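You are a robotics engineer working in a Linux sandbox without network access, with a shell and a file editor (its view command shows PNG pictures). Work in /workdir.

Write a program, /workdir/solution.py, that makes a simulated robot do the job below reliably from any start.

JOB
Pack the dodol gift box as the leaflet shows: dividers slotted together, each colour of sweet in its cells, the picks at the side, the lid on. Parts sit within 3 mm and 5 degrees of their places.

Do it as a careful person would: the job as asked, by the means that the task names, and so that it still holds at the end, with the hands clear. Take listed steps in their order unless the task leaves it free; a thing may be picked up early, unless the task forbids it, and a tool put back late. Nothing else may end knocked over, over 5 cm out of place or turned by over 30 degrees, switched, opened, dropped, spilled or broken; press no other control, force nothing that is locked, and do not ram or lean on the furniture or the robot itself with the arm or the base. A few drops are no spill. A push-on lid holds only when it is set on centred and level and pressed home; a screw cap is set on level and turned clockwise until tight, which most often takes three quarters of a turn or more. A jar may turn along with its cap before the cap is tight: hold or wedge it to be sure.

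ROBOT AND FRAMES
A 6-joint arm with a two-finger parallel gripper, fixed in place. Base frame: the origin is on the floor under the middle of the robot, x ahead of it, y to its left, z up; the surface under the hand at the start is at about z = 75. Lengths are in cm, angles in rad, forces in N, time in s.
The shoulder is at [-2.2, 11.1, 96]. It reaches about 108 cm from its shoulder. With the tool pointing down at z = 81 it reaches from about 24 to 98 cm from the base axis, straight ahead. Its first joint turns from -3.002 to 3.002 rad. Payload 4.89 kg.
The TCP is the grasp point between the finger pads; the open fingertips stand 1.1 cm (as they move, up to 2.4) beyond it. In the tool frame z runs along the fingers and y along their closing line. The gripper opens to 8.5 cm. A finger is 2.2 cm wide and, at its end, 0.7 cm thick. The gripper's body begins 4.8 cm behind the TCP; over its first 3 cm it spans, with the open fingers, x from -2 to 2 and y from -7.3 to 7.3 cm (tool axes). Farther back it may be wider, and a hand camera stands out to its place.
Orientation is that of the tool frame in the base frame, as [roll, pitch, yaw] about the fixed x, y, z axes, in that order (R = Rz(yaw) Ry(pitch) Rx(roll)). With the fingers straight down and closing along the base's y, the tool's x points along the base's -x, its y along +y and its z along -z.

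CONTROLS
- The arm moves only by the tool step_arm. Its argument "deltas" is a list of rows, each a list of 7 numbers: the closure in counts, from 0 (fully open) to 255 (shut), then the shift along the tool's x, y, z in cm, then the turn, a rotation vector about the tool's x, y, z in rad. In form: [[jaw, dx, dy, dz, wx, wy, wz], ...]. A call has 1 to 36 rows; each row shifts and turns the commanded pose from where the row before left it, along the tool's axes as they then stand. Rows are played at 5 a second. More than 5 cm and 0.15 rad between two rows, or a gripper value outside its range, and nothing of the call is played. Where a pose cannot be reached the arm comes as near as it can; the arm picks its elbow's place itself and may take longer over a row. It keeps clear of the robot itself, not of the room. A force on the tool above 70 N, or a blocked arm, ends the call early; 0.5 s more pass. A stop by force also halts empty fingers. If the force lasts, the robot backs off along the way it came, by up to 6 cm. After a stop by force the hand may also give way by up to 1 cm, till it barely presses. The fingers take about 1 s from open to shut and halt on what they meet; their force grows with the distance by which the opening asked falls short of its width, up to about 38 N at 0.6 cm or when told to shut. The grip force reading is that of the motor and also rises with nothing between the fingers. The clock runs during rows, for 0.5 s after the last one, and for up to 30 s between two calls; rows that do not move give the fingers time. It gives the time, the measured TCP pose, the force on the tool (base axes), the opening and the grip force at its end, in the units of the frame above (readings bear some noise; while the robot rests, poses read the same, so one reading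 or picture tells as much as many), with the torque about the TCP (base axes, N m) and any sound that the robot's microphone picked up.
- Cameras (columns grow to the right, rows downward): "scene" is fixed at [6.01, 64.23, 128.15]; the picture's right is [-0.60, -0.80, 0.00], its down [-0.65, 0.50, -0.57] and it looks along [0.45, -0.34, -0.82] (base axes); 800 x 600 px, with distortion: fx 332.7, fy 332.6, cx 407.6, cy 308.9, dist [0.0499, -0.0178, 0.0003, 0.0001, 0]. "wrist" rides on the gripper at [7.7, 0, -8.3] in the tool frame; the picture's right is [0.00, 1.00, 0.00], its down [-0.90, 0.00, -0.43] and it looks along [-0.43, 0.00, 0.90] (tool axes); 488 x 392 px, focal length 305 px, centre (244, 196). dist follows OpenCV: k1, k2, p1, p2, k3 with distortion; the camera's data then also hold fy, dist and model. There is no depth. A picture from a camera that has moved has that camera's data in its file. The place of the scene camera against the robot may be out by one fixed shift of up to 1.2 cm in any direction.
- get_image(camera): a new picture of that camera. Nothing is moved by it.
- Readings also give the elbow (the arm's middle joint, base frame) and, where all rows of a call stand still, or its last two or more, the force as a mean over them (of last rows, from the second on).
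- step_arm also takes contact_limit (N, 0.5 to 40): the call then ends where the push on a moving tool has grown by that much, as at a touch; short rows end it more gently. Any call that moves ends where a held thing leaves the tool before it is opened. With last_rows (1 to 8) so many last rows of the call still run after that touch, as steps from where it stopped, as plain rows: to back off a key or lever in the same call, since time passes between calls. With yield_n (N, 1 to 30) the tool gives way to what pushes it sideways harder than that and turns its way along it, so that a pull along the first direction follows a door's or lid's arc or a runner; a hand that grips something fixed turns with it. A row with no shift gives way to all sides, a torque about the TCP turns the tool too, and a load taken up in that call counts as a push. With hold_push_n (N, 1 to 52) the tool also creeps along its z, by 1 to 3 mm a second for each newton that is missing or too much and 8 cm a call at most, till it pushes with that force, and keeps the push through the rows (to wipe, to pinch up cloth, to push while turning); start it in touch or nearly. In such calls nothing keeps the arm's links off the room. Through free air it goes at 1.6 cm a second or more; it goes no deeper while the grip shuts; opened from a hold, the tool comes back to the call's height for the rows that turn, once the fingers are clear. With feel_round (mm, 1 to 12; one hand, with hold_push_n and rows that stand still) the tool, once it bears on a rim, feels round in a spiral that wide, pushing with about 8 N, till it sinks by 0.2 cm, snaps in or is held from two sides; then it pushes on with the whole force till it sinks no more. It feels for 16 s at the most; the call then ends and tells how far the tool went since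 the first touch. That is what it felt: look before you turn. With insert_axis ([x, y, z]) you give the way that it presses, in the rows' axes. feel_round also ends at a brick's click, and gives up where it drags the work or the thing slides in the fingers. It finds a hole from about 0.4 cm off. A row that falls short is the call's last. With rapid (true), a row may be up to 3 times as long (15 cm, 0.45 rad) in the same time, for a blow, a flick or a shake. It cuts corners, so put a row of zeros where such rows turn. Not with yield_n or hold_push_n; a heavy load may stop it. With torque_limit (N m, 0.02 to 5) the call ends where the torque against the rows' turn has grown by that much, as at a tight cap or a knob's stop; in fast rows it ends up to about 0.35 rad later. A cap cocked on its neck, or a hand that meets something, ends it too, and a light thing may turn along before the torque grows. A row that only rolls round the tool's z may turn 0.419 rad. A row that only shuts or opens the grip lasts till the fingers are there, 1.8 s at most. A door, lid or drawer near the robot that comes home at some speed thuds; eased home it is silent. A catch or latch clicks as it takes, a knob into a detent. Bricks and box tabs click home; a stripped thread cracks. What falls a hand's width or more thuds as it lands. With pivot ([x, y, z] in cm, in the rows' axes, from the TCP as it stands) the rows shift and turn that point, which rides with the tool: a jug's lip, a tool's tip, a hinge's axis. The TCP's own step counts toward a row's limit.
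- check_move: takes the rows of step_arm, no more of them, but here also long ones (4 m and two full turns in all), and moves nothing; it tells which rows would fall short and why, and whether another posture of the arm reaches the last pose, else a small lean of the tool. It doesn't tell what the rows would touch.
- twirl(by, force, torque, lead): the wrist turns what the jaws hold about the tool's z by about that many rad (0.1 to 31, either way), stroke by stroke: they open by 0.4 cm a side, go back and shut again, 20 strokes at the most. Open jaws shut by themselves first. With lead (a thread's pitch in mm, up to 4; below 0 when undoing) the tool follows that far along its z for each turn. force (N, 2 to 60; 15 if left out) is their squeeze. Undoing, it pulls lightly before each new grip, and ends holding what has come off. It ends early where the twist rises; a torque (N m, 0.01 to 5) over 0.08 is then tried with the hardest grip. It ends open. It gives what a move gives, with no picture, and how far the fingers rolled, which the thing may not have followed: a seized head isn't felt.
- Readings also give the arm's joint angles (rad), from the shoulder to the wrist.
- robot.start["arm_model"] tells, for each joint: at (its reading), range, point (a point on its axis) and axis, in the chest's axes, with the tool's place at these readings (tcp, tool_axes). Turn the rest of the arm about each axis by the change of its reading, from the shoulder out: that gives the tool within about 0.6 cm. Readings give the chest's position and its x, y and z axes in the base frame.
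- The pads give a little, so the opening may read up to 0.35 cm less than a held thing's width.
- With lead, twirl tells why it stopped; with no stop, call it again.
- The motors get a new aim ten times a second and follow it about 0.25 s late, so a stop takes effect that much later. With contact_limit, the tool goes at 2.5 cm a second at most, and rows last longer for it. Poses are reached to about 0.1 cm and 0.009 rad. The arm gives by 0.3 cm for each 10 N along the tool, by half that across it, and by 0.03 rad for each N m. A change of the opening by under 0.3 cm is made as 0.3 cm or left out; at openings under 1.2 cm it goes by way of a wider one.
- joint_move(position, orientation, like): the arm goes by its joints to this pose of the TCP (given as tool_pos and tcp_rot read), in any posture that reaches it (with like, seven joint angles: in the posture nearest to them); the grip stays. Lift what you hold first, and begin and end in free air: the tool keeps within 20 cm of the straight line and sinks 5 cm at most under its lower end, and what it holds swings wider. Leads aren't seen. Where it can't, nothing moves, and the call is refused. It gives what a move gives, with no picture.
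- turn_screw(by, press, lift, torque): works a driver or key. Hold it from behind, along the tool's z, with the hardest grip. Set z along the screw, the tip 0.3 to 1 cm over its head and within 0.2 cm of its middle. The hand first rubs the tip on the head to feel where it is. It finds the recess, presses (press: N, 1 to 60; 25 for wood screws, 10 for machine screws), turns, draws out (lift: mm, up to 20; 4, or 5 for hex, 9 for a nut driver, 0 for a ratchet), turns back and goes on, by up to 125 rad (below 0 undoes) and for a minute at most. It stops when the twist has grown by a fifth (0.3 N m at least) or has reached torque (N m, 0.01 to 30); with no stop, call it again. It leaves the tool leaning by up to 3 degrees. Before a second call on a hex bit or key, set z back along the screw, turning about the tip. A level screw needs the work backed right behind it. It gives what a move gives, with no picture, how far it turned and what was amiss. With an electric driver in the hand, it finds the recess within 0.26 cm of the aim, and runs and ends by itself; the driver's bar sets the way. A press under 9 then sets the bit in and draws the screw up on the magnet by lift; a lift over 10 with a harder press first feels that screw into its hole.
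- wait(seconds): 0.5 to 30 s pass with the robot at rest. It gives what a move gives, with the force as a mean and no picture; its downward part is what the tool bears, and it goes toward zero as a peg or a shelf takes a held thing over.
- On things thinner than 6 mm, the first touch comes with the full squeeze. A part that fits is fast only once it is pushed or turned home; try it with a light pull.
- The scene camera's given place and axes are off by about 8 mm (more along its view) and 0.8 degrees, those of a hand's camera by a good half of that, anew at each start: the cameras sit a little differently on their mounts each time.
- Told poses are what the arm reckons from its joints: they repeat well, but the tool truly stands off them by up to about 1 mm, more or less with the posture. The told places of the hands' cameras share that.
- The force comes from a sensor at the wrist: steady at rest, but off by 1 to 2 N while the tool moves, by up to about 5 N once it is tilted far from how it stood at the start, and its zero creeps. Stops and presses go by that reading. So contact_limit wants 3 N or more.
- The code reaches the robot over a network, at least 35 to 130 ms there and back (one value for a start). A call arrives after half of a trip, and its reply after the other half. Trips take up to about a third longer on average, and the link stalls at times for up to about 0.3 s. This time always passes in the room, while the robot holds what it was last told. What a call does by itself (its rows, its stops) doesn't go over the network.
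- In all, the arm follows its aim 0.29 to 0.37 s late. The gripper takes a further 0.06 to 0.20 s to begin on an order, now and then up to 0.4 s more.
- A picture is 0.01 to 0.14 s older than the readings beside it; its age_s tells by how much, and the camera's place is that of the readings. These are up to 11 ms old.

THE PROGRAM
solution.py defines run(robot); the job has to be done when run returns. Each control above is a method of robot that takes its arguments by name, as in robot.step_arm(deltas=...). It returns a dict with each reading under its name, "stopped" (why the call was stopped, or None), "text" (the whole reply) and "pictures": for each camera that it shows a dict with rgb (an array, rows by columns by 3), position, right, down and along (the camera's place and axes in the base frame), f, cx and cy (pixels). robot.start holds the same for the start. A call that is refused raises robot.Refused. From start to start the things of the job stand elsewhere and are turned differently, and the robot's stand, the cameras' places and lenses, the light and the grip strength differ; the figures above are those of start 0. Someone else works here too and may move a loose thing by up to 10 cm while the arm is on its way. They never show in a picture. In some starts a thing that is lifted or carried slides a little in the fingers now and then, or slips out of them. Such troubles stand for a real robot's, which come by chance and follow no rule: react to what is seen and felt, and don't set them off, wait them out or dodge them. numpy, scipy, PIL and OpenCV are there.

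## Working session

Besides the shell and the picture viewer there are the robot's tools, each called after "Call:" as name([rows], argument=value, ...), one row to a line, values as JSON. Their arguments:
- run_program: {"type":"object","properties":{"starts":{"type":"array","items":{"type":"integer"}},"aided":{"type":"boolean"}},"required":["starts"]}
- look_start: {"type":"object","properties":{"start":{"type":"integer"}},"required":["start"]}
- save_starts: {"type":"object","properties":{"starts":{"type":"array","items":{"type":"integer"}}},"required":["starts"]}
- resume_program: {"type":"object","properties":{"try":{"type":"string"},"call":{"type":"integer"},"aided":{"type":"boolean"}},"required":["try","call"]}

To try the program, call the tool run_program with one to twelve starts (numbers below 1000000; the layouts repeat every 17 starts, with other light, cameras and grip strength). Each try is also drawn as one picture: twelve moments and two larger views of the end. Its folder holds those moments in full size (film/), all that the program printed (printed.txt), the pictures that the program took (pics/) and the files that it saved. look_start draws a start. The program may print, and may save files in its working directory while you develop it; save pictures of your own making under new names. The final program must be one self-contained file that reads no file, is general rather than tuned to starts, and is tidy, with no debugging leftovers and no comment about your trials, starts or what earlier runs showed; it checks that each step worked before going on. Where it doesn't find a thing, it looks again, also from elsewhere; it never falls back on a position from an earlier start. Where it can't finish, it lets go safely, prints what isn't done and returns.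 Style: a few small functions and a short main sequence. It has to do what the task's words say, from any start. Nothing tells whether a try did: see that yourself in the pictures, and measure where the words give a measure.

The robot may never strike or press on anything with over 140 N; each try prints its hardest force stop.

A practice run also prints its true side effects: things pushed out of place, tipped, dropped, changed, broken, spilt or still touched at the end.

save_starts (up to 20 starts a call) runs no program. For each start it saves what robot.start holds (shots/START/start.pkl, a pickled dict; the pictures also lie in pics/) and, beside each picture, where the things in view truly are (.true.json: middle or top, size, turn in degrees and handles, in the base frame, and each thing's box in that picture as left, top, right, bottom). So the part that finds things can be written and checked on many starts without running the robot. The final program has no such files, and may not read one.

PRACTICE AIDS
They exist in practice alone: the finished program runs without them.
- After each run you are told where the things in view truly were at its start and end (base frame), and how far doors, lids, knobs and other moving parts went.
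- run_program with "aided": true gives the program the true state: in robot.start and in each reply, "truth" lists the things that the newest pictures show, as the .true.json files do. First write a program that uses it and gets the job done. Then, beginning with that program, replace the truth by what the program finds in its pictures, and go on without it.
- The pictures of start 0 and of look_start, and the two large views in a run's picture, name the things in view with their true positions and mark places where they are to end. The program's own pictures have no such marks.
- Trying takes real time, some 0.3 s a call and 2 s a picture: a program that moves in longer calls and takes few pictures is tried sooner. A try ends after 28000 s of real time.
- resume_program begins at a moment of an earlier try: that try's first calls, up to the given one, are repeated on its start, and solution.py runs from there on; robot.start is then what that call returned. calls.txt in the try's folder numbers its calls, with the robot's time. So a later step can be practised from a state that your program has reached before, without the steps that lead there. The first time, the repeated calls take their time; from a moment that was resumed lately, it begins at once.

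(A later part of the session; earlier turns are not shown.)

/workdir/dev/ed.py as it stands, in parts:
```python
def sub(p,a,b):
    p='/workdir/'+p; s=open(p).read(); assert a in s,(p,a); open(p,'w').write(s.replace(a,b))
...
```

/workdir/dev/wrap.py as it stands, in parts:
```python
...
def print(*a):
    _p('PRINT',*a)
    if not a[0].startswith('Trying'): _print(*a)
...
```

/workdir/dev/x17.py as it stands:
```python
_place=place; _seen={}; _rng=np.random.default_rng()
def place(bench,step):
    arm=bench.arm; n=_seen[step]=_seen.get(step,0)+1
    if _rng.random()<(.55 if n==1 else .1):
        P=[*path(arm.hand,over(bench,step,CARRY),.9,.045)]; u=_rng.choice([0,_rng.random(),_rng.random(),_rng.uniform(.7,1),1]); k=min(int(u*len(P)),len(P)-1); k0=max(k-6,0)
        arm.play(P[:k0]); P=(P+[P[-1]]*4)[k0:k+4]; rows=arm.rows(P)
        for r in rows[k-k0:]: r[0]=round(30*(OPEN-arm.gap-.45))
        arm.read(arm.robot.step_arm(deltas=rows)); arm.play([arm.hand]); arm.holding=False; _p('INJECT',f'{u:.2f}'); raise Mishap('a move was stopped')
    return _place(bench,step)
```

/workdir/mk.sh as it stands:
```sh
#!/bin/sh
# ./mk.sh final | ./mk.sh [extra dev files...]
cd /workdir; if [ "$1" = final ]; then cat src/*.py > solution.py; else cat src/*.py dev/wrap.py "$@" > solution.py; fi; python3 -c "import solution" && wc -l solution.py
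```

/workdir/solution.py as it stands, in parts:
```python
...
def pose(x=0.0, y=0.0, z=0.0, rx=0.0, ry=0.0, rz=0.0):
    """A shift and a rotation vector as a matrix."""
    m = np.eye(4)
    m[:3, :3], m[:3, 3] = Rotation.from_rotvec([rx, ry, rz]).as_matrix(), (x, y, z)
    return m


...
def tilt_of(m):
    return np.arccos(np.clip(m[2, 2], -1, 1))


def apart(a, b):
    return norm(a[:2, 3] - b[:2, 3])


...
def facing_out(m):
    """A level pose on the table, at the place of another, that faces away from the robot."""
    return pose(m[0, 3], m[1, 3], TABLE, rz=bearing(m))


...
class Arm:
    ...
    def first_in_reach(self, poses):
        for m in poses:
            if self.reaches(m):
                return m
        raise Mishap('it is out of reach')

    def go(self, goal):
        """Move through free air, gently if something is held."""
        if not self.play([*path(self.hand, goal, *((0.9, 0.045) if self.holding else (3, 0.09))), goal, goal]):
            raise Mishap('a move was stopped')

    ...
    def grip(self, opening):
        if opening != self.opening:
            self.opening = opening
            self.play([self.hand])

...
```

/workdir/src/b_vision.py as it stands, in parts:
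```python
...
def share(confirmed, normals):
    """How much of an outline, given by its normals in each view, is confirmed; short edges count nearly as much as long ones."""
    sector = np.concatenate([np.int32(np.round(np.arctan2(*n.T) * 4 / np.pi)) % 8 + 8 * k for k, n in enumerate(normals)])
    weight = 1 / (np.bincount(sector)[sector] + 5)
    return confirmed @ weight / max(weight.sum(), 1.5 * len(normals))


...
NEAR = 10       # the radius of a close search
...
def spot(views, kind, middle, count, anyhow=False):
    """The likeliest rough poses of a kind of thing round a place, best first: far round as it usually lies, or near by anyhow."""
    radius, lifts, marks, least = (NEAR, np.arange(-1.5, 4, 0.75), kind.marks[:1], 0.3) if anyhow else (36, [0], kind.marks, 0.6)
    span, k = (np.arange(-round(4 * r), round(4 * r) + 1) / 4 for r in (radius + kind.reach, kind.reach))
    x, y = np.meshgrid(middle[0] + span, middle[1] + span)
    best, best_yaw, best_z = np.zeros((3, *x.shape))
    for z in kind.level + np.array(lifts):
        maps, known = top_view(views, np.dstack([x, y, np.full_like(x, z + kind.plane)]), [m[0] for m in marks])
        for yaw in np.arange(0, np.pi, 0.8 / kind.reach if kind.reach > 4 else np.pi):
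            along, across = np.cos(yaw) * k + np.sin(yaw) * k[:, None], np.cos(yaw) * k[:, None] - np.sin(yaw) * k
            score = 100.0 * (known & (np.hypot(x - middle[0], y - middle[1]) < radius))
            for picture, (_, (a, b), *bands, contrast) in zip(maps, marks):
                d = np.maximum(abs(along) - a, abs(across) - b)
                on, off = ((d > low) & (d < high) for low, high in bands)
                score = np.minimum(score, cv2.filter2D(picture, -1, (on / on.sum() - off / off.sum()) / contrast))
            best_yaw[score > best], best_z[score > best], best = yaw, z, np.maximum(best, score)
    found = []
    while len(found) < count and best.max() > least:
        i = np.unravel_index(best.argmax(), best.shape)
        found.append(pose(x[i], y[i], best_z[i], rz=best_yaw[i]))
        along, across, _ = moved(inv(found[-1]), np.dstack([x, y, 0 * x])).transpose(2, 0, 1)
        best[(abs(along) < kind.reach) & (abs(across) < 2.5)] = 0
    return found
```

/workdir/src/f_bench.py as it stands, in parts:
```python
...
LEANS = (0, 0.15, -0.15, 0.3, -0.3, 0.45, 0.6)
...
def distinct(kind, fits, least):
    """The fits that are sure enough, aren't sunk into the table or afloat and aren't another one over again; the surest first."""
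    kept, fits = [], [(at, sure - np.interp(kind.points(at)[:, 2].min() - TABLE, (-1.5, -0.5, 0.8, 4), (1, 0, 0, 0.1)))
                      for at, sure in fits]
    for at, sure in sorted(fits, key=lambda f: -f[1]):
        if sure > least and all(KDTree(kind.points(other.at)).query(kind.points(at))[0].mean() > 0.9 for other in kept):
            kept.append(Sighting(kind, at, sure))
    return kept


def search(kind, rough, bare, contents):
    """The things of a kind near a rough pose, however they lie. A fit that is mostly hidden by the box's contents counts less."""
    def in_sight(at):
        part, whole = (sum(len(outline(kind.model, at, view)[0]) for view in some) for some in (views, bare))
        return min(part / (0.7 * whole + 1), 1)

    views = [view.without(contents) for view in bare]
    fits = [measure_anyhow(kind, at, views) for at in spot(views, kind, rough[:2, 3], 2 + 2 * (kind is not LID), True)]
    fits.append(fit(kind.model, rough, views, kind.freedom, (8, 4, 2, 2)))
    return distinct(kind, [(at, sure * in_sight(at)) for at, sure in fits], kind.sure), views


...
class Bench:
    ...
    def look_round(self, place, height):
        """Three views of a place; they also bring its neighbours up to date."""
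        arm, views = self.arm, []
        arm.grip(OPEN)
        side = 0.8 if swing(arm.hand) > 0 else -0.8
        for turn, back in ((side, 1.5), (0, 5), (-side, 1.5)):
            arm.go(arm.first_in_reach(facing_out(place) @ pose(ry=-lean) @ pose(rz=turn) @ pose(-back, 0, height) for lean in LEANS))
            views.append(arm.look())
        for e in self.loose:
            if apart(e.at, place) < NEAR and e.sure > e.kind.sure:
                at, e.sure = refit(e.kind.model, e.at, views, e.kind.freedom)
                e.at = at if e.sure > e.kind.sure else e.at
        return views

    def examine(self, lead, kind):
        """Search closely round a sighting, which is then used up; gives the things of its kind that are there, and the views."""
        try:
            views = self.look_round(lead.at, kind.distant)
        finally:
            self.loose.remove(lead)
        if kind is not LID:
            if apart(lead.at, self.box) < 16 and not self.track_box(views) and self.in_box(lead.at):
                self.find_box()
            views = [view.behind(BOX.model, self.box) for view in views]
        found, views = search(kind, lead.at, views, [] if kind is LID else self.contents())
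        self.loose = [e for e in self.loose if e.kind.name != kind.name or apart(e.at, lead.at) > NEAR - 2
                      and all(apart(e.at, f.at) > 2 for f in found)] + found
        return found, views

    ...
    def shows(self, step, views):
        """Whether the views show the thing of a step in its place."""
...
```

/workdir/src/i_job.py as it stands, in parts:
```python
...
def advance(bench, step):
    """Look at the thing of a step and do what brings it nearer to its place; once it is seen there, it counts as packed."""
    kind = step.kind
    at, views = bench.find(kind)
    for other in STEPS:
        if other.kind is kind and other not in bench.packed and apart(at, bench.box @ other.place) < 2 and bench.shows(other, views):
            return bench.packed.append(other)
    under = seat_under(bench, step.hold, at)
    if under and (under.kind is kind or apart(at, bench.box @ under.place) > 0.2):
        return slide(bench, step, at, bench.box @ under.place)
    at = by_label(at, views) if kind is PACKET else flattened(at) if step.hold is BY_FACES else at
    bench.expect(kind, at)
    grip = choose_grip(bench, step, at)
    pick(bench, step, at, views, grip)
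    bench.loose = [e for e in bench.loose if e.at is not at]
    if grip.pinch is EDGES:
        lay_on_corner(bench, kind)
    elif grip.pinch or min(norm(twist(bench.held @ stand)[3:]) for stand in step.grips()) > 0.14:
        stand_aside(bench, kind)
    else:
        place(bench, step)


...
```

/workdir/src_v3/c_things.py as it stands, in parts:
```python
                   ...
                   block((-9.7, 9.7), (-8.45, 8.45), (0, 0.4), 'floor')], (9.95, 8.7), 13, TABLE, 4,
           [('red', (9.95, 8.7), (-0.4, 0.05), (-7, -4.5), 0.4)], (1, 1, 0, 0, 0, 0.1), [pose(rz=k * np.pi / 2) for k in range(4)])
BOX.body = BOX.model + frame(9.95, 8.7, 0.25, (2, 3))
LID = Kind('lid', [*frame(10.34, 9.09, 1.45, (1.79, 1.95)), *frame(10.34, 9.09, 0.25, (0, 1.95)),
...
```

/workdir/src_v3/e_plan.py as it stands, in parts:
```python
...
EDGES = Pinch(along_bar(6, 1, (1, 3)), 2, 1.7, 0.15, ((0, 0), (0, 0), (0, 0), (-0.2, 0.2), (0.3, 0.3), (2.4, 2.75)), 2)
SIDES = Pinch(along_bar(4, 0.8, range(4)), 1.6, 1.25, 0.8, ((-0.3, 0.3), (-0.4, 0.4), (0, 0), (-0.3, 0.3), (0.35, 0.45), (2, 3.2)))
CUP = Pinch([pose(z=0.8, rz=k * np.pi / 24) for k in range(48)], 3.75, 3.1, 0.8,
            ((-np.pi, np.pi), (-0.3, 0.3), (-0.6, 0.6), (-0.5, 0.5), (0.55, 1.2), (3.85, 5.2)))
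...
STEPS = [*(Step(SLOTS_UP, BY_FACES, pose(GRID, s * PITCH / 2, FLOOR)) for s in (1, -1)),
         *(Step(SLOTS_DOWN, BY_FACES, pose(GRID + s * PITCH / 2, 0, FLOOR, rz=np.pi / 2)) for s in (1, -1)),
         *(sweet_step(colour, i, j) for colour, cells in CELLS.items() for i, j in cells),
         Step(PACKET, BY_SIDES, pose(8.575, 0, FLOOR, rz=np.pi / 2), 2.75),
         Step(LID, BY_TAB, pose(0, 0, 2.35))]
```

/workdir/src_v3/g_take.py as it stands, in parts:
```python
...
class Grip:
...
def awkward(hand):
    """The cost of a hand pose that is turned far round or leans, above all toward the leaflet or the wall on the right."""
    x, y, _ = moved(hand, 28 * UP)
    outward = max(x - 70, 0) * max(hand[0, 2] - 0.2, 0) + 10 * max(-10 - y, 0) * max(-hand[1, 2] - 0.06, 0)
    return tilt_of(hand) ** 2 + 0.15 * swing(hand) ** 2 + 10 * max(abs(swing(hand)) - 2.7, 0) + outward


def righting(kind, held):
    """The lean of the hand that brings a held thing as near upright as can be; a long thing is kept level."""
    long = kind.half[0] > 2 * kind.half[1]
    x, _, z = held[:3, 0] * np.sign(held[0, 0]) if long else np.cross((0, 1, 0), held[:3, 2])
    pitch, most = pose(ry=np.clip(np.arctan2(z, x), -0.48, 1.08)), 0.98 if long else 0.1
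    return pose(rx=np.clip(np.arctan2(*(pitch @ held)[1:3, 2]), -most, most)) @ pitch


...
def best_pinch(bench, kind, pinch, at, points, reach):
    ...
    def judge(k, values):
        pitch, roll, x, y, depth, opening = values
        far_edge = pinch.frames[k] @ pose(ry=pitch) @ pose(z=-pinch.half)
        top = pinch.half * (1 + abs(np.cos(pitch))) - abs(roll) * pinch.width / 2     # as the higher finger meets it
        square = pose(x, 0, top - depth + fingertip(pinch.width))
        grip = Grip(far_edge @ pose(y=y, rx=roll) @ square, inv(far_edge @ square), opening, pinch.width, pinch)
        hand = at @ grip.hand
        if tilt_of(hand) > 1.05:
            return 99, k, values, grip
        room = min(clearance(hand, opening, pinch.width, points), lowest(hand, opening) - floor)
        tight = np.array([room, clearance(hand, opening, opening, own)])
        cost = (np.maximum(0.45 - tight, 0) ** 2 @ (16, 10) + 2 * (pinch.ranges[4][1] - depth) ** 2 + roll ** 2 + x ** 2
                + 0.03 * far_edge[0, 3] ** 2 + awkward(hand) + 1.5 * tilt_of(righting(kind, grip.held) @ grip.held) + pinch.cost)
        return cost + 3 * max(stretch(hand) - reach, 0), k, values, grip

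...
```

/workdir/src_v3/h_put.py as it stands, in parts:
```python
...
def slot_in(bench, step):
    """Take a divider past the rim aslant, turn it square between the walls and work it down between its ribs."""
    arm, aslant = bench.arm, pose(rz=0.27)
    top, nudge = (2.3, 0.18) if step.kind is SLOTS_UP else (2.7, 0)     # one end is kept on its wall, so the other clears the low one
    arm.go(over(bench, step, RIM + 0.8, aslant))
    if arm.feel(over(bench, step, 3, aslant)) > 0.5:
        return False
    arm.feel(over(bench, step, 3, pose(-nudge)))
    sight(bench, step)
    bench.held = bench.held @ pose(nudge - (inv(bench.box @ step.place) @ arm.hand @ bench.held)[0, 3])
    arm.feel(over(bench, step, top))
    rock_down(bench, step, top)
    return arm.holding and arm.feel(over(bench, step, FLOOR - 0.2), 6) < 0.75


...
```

```bash
cd /workdir; PYTHONPATH=dev python3 - <<'E'
from ed import *
p='src/b_vision.py'
sub(p,'How much of an outline, given by its normals in each view, is confirmed; short edges count nearly as much as long ones.','The confirmed share of an outline, given by its normals in each view; short edges count nearly as much as long.')
sub(p,'The likeliest rough poses of a kind of thing round a place, best first: far round as it usually lies, or near by anyhow.','The likeliest rough poses of a kind of thing round a place: far round as it usually lies, or near by anyhow.')
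sub(p,'''    radius, lifts, marks, least = (NEAR, np.arange(-1.5, 4, 0.75), kind.marks[:1], 0.3) if anyhow else (36, [0], kind.marks, 0.6)
''','''    radius, lifts = (NEAR, np.arange(-1.5, 4, 0.75)) if anyhow else (36, [0])
    marks, least = (kind.marks[:1], 0.3) if anyhow else (kind.marks, 0.6)
''')
sub('src/c_things.py',"(-7, -4.5), 0.4)], (1, 1, 0, 0, 0, 0.1), [pose","(-7, -4.5), 0.4)],\n           (1, 1, 0, 0, 0, 0.1), [pose")
sub('src/e_plan.py',"1.6, 1.25, 0.8, ((-0.3, 0.3), (-0.4, 0.4)","1.6, 1.25, 0.8,\n              ((-0.3, 0.3), (-0.4, 0.4)")
p='src/f_bench.py'
sub(p,"The fits that are sure enough, aren't sunk into the table or afloat and aren't another one over again; the surest first.","The fits that are sure enough, neither sunk into the table nor afloat, and no duplicates; the surest first.")
sub(p,"A fit that is mostly hidden by the box's contents counts less.","A fit mostly hidden by the box's contents counts less.")
sub(p,'''            arm.go(arm.first_in_reach(facing_out(place) @ pose(ry=-lean) @ pose(rz=turn) @ pose(-back, 0, height) for lean in LEANS))
''','''            stand = pose(rz=turn) @ pose(-back, 0, height)
            arm.go(arm.first_in_reach(facing_out(place) @ pose(ry=-lean) @ stand for lean in LEANS))
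''')
sub(p,"Search closely round a sighting, which is then used up; gives the things of its kind that are there, and the views.","Search closely round a sighting, which is then used up; gives the things of its kind there, and the views.")
sub('src/g_take.py',''' + awkward(hand) + 1.5 * tilt_of(righting(kind, grip.held) @ grip.held) + pinch.cost)
        return cost + 3 *''',''' + awkward(hand) + 1.5 * tilt_of(righting(kind, grip.held) @ grip.held))
        return cost + pinch.cost + 3 *''')
sub('src/h_put.py',"(2.7, 0)     # one end is kept on its wall, so the other clears the low one","(2.7, 0)     # with one end on its wall, the other clears the low one")
sub('src/i_job.py','''    for other in STEPS:
        if other.kind is kind and other not in bench.packed and apart(at, bench.box @ other.place) < 2 and bench.shows(other, views):
''','''    for other in (other for other in STEPS if other.kind is kind and other not in bench.packed):
        if apart(at, bench.box @ other.place) < 2 and bench.shows(other, views):
''')
E
./mk.sh final; awk '{ if (length($0)>128) print FNR": "$0 }' solution.py; cp solution.py dev/final_v1.py; tail -75 solution.py; cat > dev/ends.py <<'E'
"""judge pasted end truths: lines 'N | ...truly, at the end...' on stdin"""
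import sys,re
from verdict import judge
for l in sys.stdin:
    T=[dict(name=a.strip(),centre=eval(b),yaw=float(c)) for a,b,c in re.findall(r'([a-z ]+) middle (\[.*?\]), turned (\S+) degrees',l.split('):')[-1])]
    if T: print(l[:6],judge(T))
E
ls runs/042_start202
```

```text
1285 solution.py
    arm.let_go(opening)

# ---------------------------------------------------------------- the job

def seat_under(bench, hold, at):
    """The step on whose seat a sweet or the packet stands upright, if any."""
    for step in STEPS:
        seat = bench.box @ step.place
        if step.hold is hold and hold.touches and apart(at, seat) < 2.2 and at[2, 3] < seat[2, 3] + 0.4 and tilt_of(at) < 0.15:
            return step


def advance(bench, step):
    """Look at the thing of a step and do what brings it nearer to its place; once it is seen there, it counts as packed."""
    kind = step.kind
    at, views = bench.find(kind)
    for other in (other for other in STEPS if other.kind is kind and other not in bench.packed):
        if apart(at, bench.box @ other.place) < 2 and bench.shows(other, views):
            return bench.packed.append(other)
    under = seat_under(bench, step.hold, at)
    if under and (under.kind is kind or apart(at, bench.box @ under.place) > 0.2):
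        return slide(bench, step, at, bench.box @ under.place)
    at = by_label(at, views) if kind is PACKET else flattened(at) if step.hold is BY_FACES else at
    bench.expect(kind, at)
    grip = choose_grip(bench, step, at)
    pick(bench, step, at, views, grip)
    bench.loose = [e for e in bench.loose if e.at is not at]
    if grip.pinch is EDGES:
        lay_on_corner(bench, kind)
    elif grip.pinch or min(norm(twist(bench.held @ stand)[3:]) for stand in step.grips()) > 0.14:
        stand_aside(bench, kind)
    else:
        place(bench, step)


def recover(bench, step):
    """After a mishap: put down what is still held, or note where it has fallen, and get the hand clear."""
    arm = bench.arm
    if bench.held is not None and arm.holding:
        try:
            bench.audited = None
            lift(bench, step.kind, CARRY + 3)
            return stand_aside(bench, step.kind)
        except Mishap as mishap:
            print(f'While putting it aside: {mishap}.')
    if bench.held is not None:
        bench.expect(step.kind, arm.hand @ bench.held)
    arm.let_go(min(max(arm.opening, arm.gap + 0.3 * arm.holding, 1.3), OPEN))


def work_on(bench, step):
    """One round of work on the step that is due. Before the last two steps the box is looked over."""
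    if bench.box is None:
        bench.survey(COUNTS)
    elif step.kind in (PACKET, LID) and bench.audited is not step:
        bench.margin = 0.72
        bench.check(bench.packed)
        bench.audited = step
    else:
        advance(bench, step)


def run(robot):
    bench, rounds = Bench(Arm(robot)), dict.fromkeys(STEPS, 0)
    while (due := [step for step in STEPS if step not in bench.packed]) and rounds[due[0]] < 16:
        rounds[due[0]] += 1
        bench.margin = min(0.5 + 0.03 * rounds[due[0]], 0.9)
        try:
            work_on(bench, due[0])
        except (Mishap, ValueError) as mishap:      # the second: a picture that made no sense
            print(f'Trying again: {mishap}.')
            recover(bench, due[0])
    undone = [step.kind.name for step in due] + ['turning the label of the picks up'] * (not bench.label_up)
    print('Not done: ' + ', '.join(undone) if undone else 'The box is packed.')
    bench.arm.play(path(bench.arm.hand, pose(40, 15, TABLE + 30), 3))
calls.txt
film
film.png
log.pkl
log.txt
pics
printed.txt
solution.py
```

```bash
cd /workdir; ./mk.sh dev/x17.py
```

```text
1398 solution.py
```

Call:
run_program(starts=[222,223,225,226,230,232], aided=true)

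```text
start 222: the program ran to its end; ended at 1890 s after 998 calls; force stops 0; side effects: none; picture: runs/043_start222/film.png
truly, at the start (base frame, cm): red gift box middle [60.8, 13.2, 77.0], turned -173.0 degrees; slotted card divider middle [47.5, 44.2, 76.8], turned -91.0 degrees; slotted card divider middle [51.5, 44.1, 76.8], turned -91.0 degrees; slotted card divider middle [55.5, 44.0, 76.8], turned -91.0 degrees; slotted card divider middle [59.5, 43.9, 76.8], turned -91.0 degrees; brown soursop sweet middle [74.3, 54.4, 77.3], turned 58.0 degrees; brown soursop sweet middle [67.0, 58.6, 76.9], turned -64.0 degrees; brown soursop sweet middle [53.1, -5.5, 77.3], turned -112.0 degrees; green pandan sweet middle [71.5, 41.7, 77.3], turned -29.0 degrees; green pandan sweet middle [64.3, 48.2, 77.3], turned 123.0 degrees; green pandan sweet middle [43.7, -17.1, 77.3], turned -172.0 degrees; purple yam sweet middle [73.5, 33.3, 77.3], turned -130.0 degrees; purple yam sweet middle [64.7, 35.3, 77.3], turned 144.0 degrees; purple yam sweet middle [46.8, -28.8, 77.1], turned -113.0 degrees; bamboo pick packet middle [42.9, -4.9, 76.2], turned 97.0 degrees; window lid middle [64.4, -17.7, 77.9], turned -101.0 degrees
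truly, at the end (base frame, cm): red gift box middle [62.1, 14.8, 77.0], turned -173.0 degrees; slotted card divider middle [63.7, 12.2, 76.4], turned -173.0 degrees; slotted card divider middle [63.0, 17.8, 76.4], turned -173.0 degrees; slotted card divider middle [60.6, 14.6, 76.4], turned -83.0 degrees; slotted card divider middle [66.2, 15.4, 76.4], turned -83.0 degrees; brown soursop sweet middle [57.1, 20.0, 76.9], turned 67.0 degrees; brown soursop sweet middle [63.3, 15.0, 76.9], turned -54.0 degrees; brown soursop sweet middle [69.8, 10.0, 76.9], turned -171.0 degrees; green pandan sweet middle [68.4, 21.3, 76.9], turned -53.0 degrees; green pandan sweet middle [57.7, 14.3, 76.9], turned -171.0 degrees; green pandan sweet middle [64.0, 9.3, 76.9], turned -174.0 degrees; purple yam sweet middle [62.7, 20.7, 76.9], turned -53.0 degrees; purple yam sweet middle [69.0, 15.8, 76.9], turned 65.0 degrees; purple yam sweet middle [58.4, 8.6, 76.9], turned -51.0 degrees; window lid middle [62.2, 14.9, 79.5], turned 7.0 degrees
The box is packed.

start 223: the program ran to its end; ended at 1688 s after 884 calls; force stops 0; side effects: none; picture: runs/043_start223/film.png
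truly, at the start (base frame, cm): red gift box middle [68.0, 15.9, 77.0], turned 4.0 degrees; slotted card divider middle [61.5, 43.7, 76.8], turned -90.0 degrees; slotted card divider middle [65.5, 43.7, 76.8], turned -90.0 degrees; slotted card divider middle [69.5, 43.7, 76.8], turned -90.0 degrees; slotted card divider middle [73.5, 43.7, 76.8], turned -90.0 degrees; brown soursop sweet middle [86.0, 52.2, 77.3], turned -90.0 degrees; brown soursop sweet middle [79.0, 52.2, 77.3], turned 51.0 degrees; brown soursop sweet middle [66.0, -7.7, 77.3], turned -168.0 degrees; green pandan sweet middle [87.8, 41.5, 77.3], turned -2.0 degrees; green pandan sweet middle [79.0, 43.7, 77.3], turned 98.0 degrees; green pandan sweet middle [54.0, -12.2, 76.5], turned -41.0 degrees; purple yam sweet middle [86.0, 35.2, 77.3], turned 4.0 degrees; purple yam sweet middle [77.0, 29.0, 76.9], turned 113.0 degrees; purple yam sweet middle [67.0, -25.8, 77.3], turned 93.0 degrees; bamboo pick packet middle [45.4, -10.4, 75.8], turned 67.0 degrees; window lid middle [80.0, -16.2, 77.9], turned -90.0 degrees
truly, at the end (base frame, cm): red gift box middle [65.7, 13.5, 77.0], turned -4.0 degrees; slotted card divider middle [64.7, 16.4, 76.4], turned 176.0 degrees; slotted card divider middle [64.3, 10.7, 76.4], turned 176.0 degrees; slotted card divider middle [67.4, 13.4, 76.4], turned -94.0 degrees; slotted card divider middle [61.6, 13.7, 76.4], turned -94.0 degrees; brown soursop sweet middle [69.8, 7.6, 76.9], turned -124.0 degrees; brown soursop sweet middle [64.5, 13.6, 76.9], turned 117.0 degrees; brown soursop sweet middle [59.1, 19.7, 76.9], turned 117.0 degrees; green pandan sweet middle [58.3, 8.3, 76.9], turned -4.0 degrees; green pandan sweet middle [70.2, 13.2,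 76.9], turned 117.0 degrees; green pandan sweet middle [64.9, 19.3, 76.9], turned 120.0 degrees; purple yam sweet middle [64.0, 7.8, 76.9], turned 119.0 degrees; purple yam sweet middle [58.8, 13.9, 76.9], turned -4.0 degrees; purple yam sweet middle [70.6, 18.8, 76.9], turned -2.0 degrees; bamboo pick packet middle [74.2, 12.9, 76.2], turned 86.0 degrees; window lid middle [65.7, 13.5, 79.5], turned -4.0 degrees
The box is packed.

start 225: the program ran to its end; ended at 1243 s after 581 calls; force stops 0; side effects: none; picture: runs/043_start225/film.png
truly, at the start (base frame, cm): red gift box middle [72.7, 26.3, 77.0], turned 27.0 degrees; slotted card divider middle [56.5, 58.7, 76.8], turned -90.0 degrees; slotted card divider middle [60.5, 58.7, 76.8], turned -90.0 degrees; slotted card divider middle [64.5, 58.7, 76.8], turned -90.0 degrees; slotted card divider middle [68.5, 58.7, 76.8], turned -90.0 degrees; brown soursop sweet middle [82.1, 66.1, 77.3], turned 89.0 degrees; brown soursop sweet middle [73.8, 71.7, 77.3], turned 97.0 degrees; brown soursop sweet middle [59.6, 8.8, 77.3], turned -102.0 degrees; green pandan sweet middle [82.4, 57.2, 77.3], turned -87.0 degrees; green pandan sweet middle [74.0, 58.7, 77.3], turned 98.0 degrees; green pandan sweet middle [60.4, -2.6, 77.3], turned -118.0 degrees; purple yam sweet middle [84.0, 46.4, 77.3], turned -111.0 degrees; purple yam sweet middle [73.5, 42.8, 76.5], turned 9.0 degrees; purple yam sweet middle [53.4, -15.7, 77.1], turned -114.0 degrees; bamboo pick packet middle [51.3, -2.5, 76.3], turned 121.0 degrees; window lid middle [78.5, -10.1, 77.8], turned 159.0 degrees
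truly, at the end (base frame, cm): red gift box middle [61.8, 23.2, 77.0], turned 30.0 degrees; slotted card divider middle [59.3, 25.0, 76.4], turned -150.0 degrees; slotted card divider middle [62.2, 20.1, 76.4], turned -150.0 degrees; slotted card divider middle [63.2, 23.9, 76.4], turned 120.0 degrees; slotted card divider middle [58.3, 21.1, 76.4], turned -60.0 degrees; brown soursop sweet middle [82.1, 66.1, 77.3], turned 89.0 degrees; brown soursop sweet middle [73.8, 71.7, 77.3], turned 97.0 degrees; brown soursop sweet middle [53.0, 25.5, 77.4], turned -70.0 degrees; green pandan sweet middle [82.4, 57.2, 77.3], turned -87.0 degrees; green pandan sweet middle [74.0, 58.7, 77.3], turned 98.0 degrees; green pandan sweet middle [60.4, -2.7, 77.3], turned -118.0 degrees; purple yam sweet middle [84.0, 46.4, 77.3], turned -111.0 degrees; purple yam sweet middle [73.5, 42.8, 76.5], turned 9.0 degrees; purple yam sweet middle [53.4, -15.7, 77.1], turned -114.0 degrees; bamboo pick packet middle [51.3, -2.5, 76.3], turned 121.0 degrees; window lid middle [78.5, -10.1, 77.8], turned 159.0 degrees
Not done: brown sweet, brown sweet, brown sweet, green sweet, green sweet, green sweet, purple sweet, purple sweet, purple sweet, packet of picks, lid

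start 226: the program ran to its end; ended at 4443 s after 2237 calls; force stops 0; side effects: none; picture: runs/043_start226/film.png
truly, at the start (base frame, cm): red gift box middle [53.3, 20.2, 77.0], turned 117.0 degrees; slotted card divider middle [47.0, 52.4, 76.8], turned -91.0 degrees; slotted card divider middle [51.0, 52.4, 76.8], turned -91.0 degrees; slotted card divider middle [55.0, 52.3, 76.8], turned -91.0 degrees; slotted card divider middle [59.0, 52.3, 76.8], turned -91.0 degrees; brown soursop sweet middle [71.6, 60.6, 77.3], turned -91.0 degrees; brown soursop sweet middle [64.6, 60.7, 77.3], turned 50.0 degrees; brown soursop sweet middle [52.7, -0.7, 77.3], turned -163.0 degrees; green pandan sweet middle [72.4, 54.3, 77.3], turned -144.0 degrees; green pandan sweet middle [64.8, 50.8, 77.3], turned 86.0 degrees; green pandan sweet middle [51.3, -11.6, 77.3], turned -122.0 degrees; purple yam sweet middle [70.0, 23.0, 76.5], turned -25.0 degrees; purple yam sweet middle [64.2, 37.8, 77.0], turned 106.0 degrees; purple yam sweet middle [38.0, -16.6, 76.5], turned -121.0 degrees; bamboo pick packet middle [40.9, -3.8, 76.3], turned 126.0 degrees; window lid middle [65.3, -11.9, 77.9], turned -91.0 degrees
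truly, at the end (base frame, cm): red gift box middle [53.4, 19.9, 77.0], turned 118.0 degrees; slotted card divider middle [36.8, 18.8, 76.0], turned 119.0 degrees; slotted card divider middle [51.4, 17.4, 76.4], turned 118.0 degrees; slotted card divider middle [56.5, 20.1, 76.4], turned -62.0 degrees; slotted card divider middle [52.5, 21.3, 76.4], turned 28.0 degrees; brown soursop sweet middle [71.6, 60.7, 77.3], turned -91.0 degrees; brown soursop sweet middle [64.6, 60.7, 77.3], turned 50.0 degrees; brown soursop sweet middle [52.7, -0.7, 77.3], turned -163.0 degrees; green pandan sweet middle [72.3, 54.3, 77.3], turned -144.0 degrees; green pandan sweet middle [64.8, 50.8, 77.3], turned 86.0 degrees; green pandan sweet middle [51.3, -11.6, 77.3], turned -122.0 degrees; purple yam sweet middle [70.0, 23.0, 76.5], turned -25.0 degrees; purple yam sweet middle [64.2, 37.8, 77.0], turned 105.0 degrees; purple yam sweet middle [38.0, -16.6, 76.5], turned -121.0 degrees; bamboo pick packet middle [40.9, -3.8, 76.3], turned 126.0 degrees; window lid middle [65.3, -11.9, 77.9], turned -91.0 degrees
Not done: divider, brown sweet, brown sweet, brown sweet, green sweet, green sweet, green sweet, purple sweet, purple sweet, purple sweet, packet of picks, lid

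start 230: the program ran to its end; ended at 2401 s after 1125 calls; force stops 0; side effects: none; picture: runs/043_start230/film.png
truly, at the start (base frame, cm): red gift box middle [63.8, 13.7, 77.0], turned -93.0 degrees; slotted card divider middle [46.5, 43.7, 76.8], turned -90.0 degrees; slotted card divider middle [50.5, 43.7, 76.8], turned -90.0 degrees; slotted card divider middle [54.5, 43.7, 76.8], turned -90.0 degrees; slotted card divider middle [58.5, 43.7, 76.8], turned -90.0 degrees; brown soursop sweet middle [72.8, 53.3, 77.3], turned -22.0 degrees; brown soursop sweet middle [62.4, 51.2, 77.3], turned 162.0 degrees; brown soursop sweet middle [51.4, -2.0, 77.1], turned 157.0 degrees; green pandan sweet middle [71.0, 43.7, 77.3], turned -43.0 degrees; green pandan sweet middle [64.0, 43.7, 77.3], turned 98.0 degrees; green pandan sweet middle [51.0, -16.2, 77.3], turned -121.0 degrees; purple yam sweet middle [67.9, 34.7, 77.3], turned 104.0 degrees; purple yam sweet middle [61.9, 27.9, 76.5], turned 11.0 degrees; purple yam sweet middle [45.0, -31.0, 76.9], turned 168.0 degrees; bamboo pick packet middle [42.6, -2.9, 76.4], turned 117.0 degrees; window lid middle [65.0, -16.2, 77.9], turned -90.0 degrees
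truly, at the end (base frame, cm): red gift box middle [64.3, 15.1, 77.0], turned -95.0 degrees; slotted card divider middle [67.3, 16.1, 76.4], turned -95.0 degrees; slotted card divider middle [61.6, 16.6, 76.4], turned -95.0 degrees; slotted card divider middle [64.1, 13.5, 76.4], turned 175.0 degrees; slotted card divider middle [64.7, 19.3, 76.4], turned 175.0 degrees; brown soursop sweet middle [64.4, 16.4, 76.9], turned -95.0 degrees; brown soursop sweet middle [70.5, 21.5, 76.9], turned 143.0 degrees; brown soursop sweet middle [33.9, 14.0, 76.9], turned -77.0 degrees; green pandan sweet middle [70.9, 43.7, 77.3], turned -43.0 degrees; green pandan sweet middle [63.9, 43.7, 77.3], turned 98.0 degrees; green pandan sweet middle [51.0, -16.2, 77.3], turned -121.0 degrees; purple yam sweet middle [67.8, 34.7, 77.3], turned 104.0 degrees; purple yam sweet middle [61.9, 27.9, 76.5], turned 11.0 degrees; purple yam sweet middle [45.0, -31.0, 76.9], turned 168.0 degrees; bamboo pick packet middle [42.6, -2.9, 76.4], turned 117.0 degrees; window lid middle [65.0, -16.2, 77.9], turned -90.0 degrees
Not done: brown sweet, green sweet, green sweet, green sweet, purple sweet, purple sweet, purple sweet, packet of picks, lid

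start 232: the program ran to its end; ended at 1677 s after 930 calls; force stops 0; side effects: none; picture: runs/043_start232/film.png
truly, at the start (base frame, cm): red gift box middle [59.0, 12.2, 77.0], turned 77.0 degrees; slotted card divider middle [46.5, 43.7, 76.8], turned -90.0 degrees; slotted card divider middle [50.5, 43.7, 76.8], turned -90.0 degrees; slotted card divider middle [54.5, 43.7, 76.8], turned -90.0 degrees; slotted card divider middle [58.5, 43.7, 76.8], turned -90.0 degrees; brown soursop sweet middle [66.7, 51.2, 77.3], turned -34.0 degrees; brown soursop sweet middle [64.0, 58.1, 77.0], turned -93.0 degrees; brown soursop sweet middle [51.0, -7.7, 77.3], turned -168.0 degrees; green pandan sweet middle [73.8, 41.6, 77.3], turned -155.0 degrees; green pandan sweet middle [64.0, 43.7, 77.3], turned 98.0 degrees; green pandan sweet middle [38.5, -15.1, 76.5], turned -91.0 degrees; purple yam sweet middle [73.9, 32.4, 77.3], turned -49.0 degrees; purple yam sweet middle [64.7, 28.4, 76.8], turned -123.0 degrees; purple yam sweet middle [47.8, -30.6, 77.0], turned -24.0 degrees; bamboo pick packet middle [38.0, -1.9, 75.8], turned 37.0 degrees; window lid middle [65.0, -16.2, 77.9], turned -90.0 degrees
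truly, at the end (base frame, cm): red gift box middle [59.3, 11.7, 77.0], turned 79.0 degrees; slotted card divider middle [56.3, 11.0, 76.4], turned -101.0 degrees; slotted card divider middle [61.8, 10.0, 76.4], turned -101.0 degrees; slotted card divider middle [59.6, 13.3, 76.4], turned 169.0 degrees; slotted card divider middle [58.5, 7.8, 76.4], turned 169.0 degrees; brown soursop sweet middle [65.7, 15.0, 76.9], turned -160.0 degrees; brown soursop sweet middle [59.0, 10.6, 76.9], turned -160.0 degrees; brown soursop sweet middle [52.4, 6.0, 76.9], turned -157.0 degrees; green pandan sweet middle [63.5, 3.7, 76.9], turned 80.0 degrees; green pandan sweet middle [60.2, 16.2, 76.9], turned 81.0 degrees; green pandan sweet middle [53.5, 11.8, 76.9], turned -43.0 degrees; purple yam sweet middle [64.8, 9.4, 76.9], turned -43.0 degrees; purple yam sweet middle [57.9, 4.9, 76.9], turned 79.0 degrees; purple yam sweet middle [54.6, 17.2, 76.9], turned 82.0 degrees; bamboo pick packet middle [61.1, 20.1, 76.2], turned -11.0 degrees; window lid middle [59.3, 11.8, 79.5], turned 79.0 degrees
The box is packed.
```

```bash
cd /workdir; python3 dev/verdict.py '043_*'; python3 dev/sum.py '043_*' | cut -c1-1700
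```

```text
043_start222 worst 0.22 cm 2 deg OK | The box is packed.
043_start223 worst 0.12 cm 4 deg OK | The box is packed.
043_start225 worst 0.86 cm 16 deg #4(d0.86 z0.5 y16 t76) #5? #6? #7? #8? #9? #10? #11? #12? #13? #14? | Not done: brown sweet, brown sweet, brown sweet, green sweet
043_start226 worst 0.15 cm 0 deg #3? #4? #5? #6? #7? #8? #9? #10? #11? #12? #13? #14? | Not done: divider, brown sweet, brown sweet, brown sweet, gr
043_start230 worst 0.12 cm 2 deg #6? #7? #8? #9? #10? #11? #12? #13? #14? | Not done: brown sweet, green sweet, green sweet, green sweet
043_start232 worst 0.24 cm 4 deg OK | The box is packed.
043_start222 37 rounds: #0[20] INJECT 0.96 !work_on:stop | #1[87] SLIP !place:divider did not go in | #2[128] INJECT 1.00 !work_on:stop | #2[152] low0.43 | #3[196] INJECT 0.02 !work_on:stop | #3[219] FACES/t8 stand_aside | #5[369] slide | #6[438] slide | #7[464] INJECT 0.50 !work_on:stop | #8[531] INJECT 0.00 !work_on:stop | #9[598] INJECT 0.96 !work_on:stop | #9[621] slide | #10[647] CUP/t9 stand_aside | #10[673] INJECT 0.19 !work_on:stop | #11[743] SLIP !place:stop | #12[802] INJECT 0.36 !work_on:stop | #12[869] slide
043_start223 33 rounds: #3[147] INJECT 0.85 !work_on:stop | #4[251] slide | #5[321] slide | #6[347] CUP/t9 stand_aside | #6[379] INJECT 0.00 !work_on:stop | #6[445] slide | #8[550] slide | #9[617] slide | #11[687] INJECT 1.00 !work_on:stop | #11[711] slide
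043_start225 23 rounds: #0[20] INJECT 0.00 !work_on:stop | #3[174] INJECT 1.00 !work_on:stop | #3[199] low0.53 | #4[245] INJECT 0.83 !work_on:stop | #4[268] CUP/t32 stand_aside | #4[292] CUP/t39 stand_aside | #4[316] INJECT 0.55 !work_on:stop | #4[340] INJECT 0.80 !work_on:stop | #4[363] low0.25 CUP/t36 !pick:fingers missed the brown sweet | #4[383] low0.23 CUP/t22 !pick:fingers missed the brown sweet | #4[402] low0.27 CUP/t31 !pick:fingers missed the brown sweet | #4[421] low0.23 CUP/t28 !pick:fingers missed the brown sweet | #4[440] low0.21 CUP/t23 !pick:fingers missed the brown sweet | #4[459] low0.22 CUP/t31 !pick:fingers missed the brown sweet | #4[478] low0.23 CUP/t28 !pick:fingers missed the brown sweet | #4[497] low0.26 CUP/t32 !pick:fingers missed the brown sweet | #4[516] low0.25 CUP/t19 stand_aside | #4[544] CUP/t41 !pick:fingers met something | #4[561] CUP/t44 !pick:fingers missed the brown sweet NOT DONE
043_start226 47 rounds: #0[20] INJECT 1.00 !work_on:stop | #0[45] low0.60 EDGES/t1 lay_on_corner | #0[70] FACES/t50 stand_aside | #1[147] survey FACES/t0 stand_aside | #1[246] FACES/t50 stand_aside | #1[270] FACES/t36 SLIP !pick:fingers missed the divider | #1[289] FACES/t47 !pick:fingers met something | #1[307] FACES/t47 !pick:fingers met something | #1[324] EDGES/t3 lay_on_corner | #1[349] FACES/t49 stand_aside | #1[373] survey FACES/t1 stand_aside | #1[466] FACES/t50 !pick:fingers missed the divider | #1[486] EDGES/t0 lay_on_corner | #1[511] FACES/t49 stand_aside | #1[536] survey | #2[646] survey !work_on:no divider was found | #2[705] survey !work_on:no divider was found | #2[773] survey !work_on:no divider was found | #2[832] survey !work_on:no divider was found | #2[891] survey !work_on:no divider was found | #2[950] survey !work_on:no divider was found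 | #2[1000] survey !work_on:no divider was found | #2[1059] survey !work_on:no divider was found | #2[1118] survey FACES/t8 stand_aside | #2[1191] EDGES/t8 !pick:fingers missed the divider | #2[1211] EDGES/t0 lay_on_corner SLIP !lay:stop | #2[1234] EDGES/t7 lay_on_corner | #2[1259] FACES/t50 stand_aside | #3[1327] survey !work_on:no divider was found | #3[1395] survey !work_on:no divider was found | #3[1454] survey !work_on:no divider was found | #3[1504] survey !work_on:no divider was found | #3[1563] survey !work_on:no divider was found | #3[1622] survey !work_on:no divider was found | #3[1672] survey FACES/t9 stand_aside | #3[1754] EDGES/t0 lay_on_corner | #3[1779] FACES/t53 stand_aside | #3[1804] survey !work_on:no divider was found | #3[1864] survey !work_on:no divider was found | #3[1923] survey !work_on:no divi
043_start230 29 rounds: #1[63] INJECT 0.00 !work_on:stop | #2[129] INJECT 0.00 !work_on:stop | #4[241] INJECT 0.67 !work_on:stop | #4[264] low0.16 CUP/t24 stand_aside | #5[338] INJECT 1.00 !work_on:stop | #5[362] slide | #6[389] survey !work_on:no brown sweet was found | #6[448] survey !work_on:no brown sweet was found | #6[489] survey !work_on:no brown sweet was found | #6[521] survey !work_on:no brown sweet was found | #6[578] survey !work_on:no brown sweet was found | #6[619] survey !work_on:no brown sweet was found | #6[669] survey !work_on:no brown sweet was found | #6[719] survey !work_on:no brown sweet was found | #6[760] survey !work_on:no brown sweet was found | #6[810] survey !work_on:no brown sweet was found | #6[851] survey !work_on:no brown sweet was found | #6[883] survey !work_on:no brown sweet was found | #6[933] survey !work_on:no brown sweet was found | #6[983] survey !work_on:no brown sweet was found | #6[1024] survey !work_on:no brown sweet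 was found | #6[1074] survey !work_on:no brown sweet was found NOT DONE
043_start232 35 rounds: #0[20] low0.74 | #1[63] INJECT 0.65 !work_on:stop | #2[130] INJECT 0.93 !work_on:stop | #5[318] slide | #6[343] INJECT 0.52 !work_on:stop | #6[404] slide | #7[430] INJECT 0.00 !work_on:stop | #8[499] INJECT 1.00 !work_on:stop | #8[523] slide | #9[591] slide | #10[620] CUP/t3 stand_aside | #10[645] INJECT 0.11 !work_on:stop | #13[796] INJECT 0.00 !work_on:stop | #13[819] SIDES/t2 stand_aside
```

```bash
cd /workdir && ls && cat dev/sh.sh && wc -l src/*.py && ls runs 2>/dev/null | tail -5; ls -d */ | head -30
```

```text
dev
layouts.txt
log.txt
m0.png
m12.png
m6.png
mk.sh
pics
runs
shots
solution.py
src
src_v1
src_v2
src_v3
start0
v.png
v1.png
v2.png
v3.png
#!/bin/sh
# sh.sh run_start from to [exclude regex]
awk -v a=$2 -v b=$3 '{n=substr($1,2,length($1)-2)+0; if(n>=a && n<=b) print}' /workdir/runs/$1/log.txt | grep -v -E "${4:-XXXX}" | sed 's/divider with slots/div/; s/the force on the tool changed by as much a*/force/' | cut -c1-180
   78 src/a_geo.py
  298 src/b_vision.py
  114 src/c_things.py
   98 src/d_arm.py
   80 src/e_plan.py
  228 src/f_bench.py
  171 src/g_take.py
  144 src/h_put.py
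   74 src/i_job.py
 1285 total
043_start223
043_start225
043_start226
043_start230
043_start232
dev/
pics/
runs/
shots/
src/
src_v1/
src_v2/
src_v3/
start0/
```

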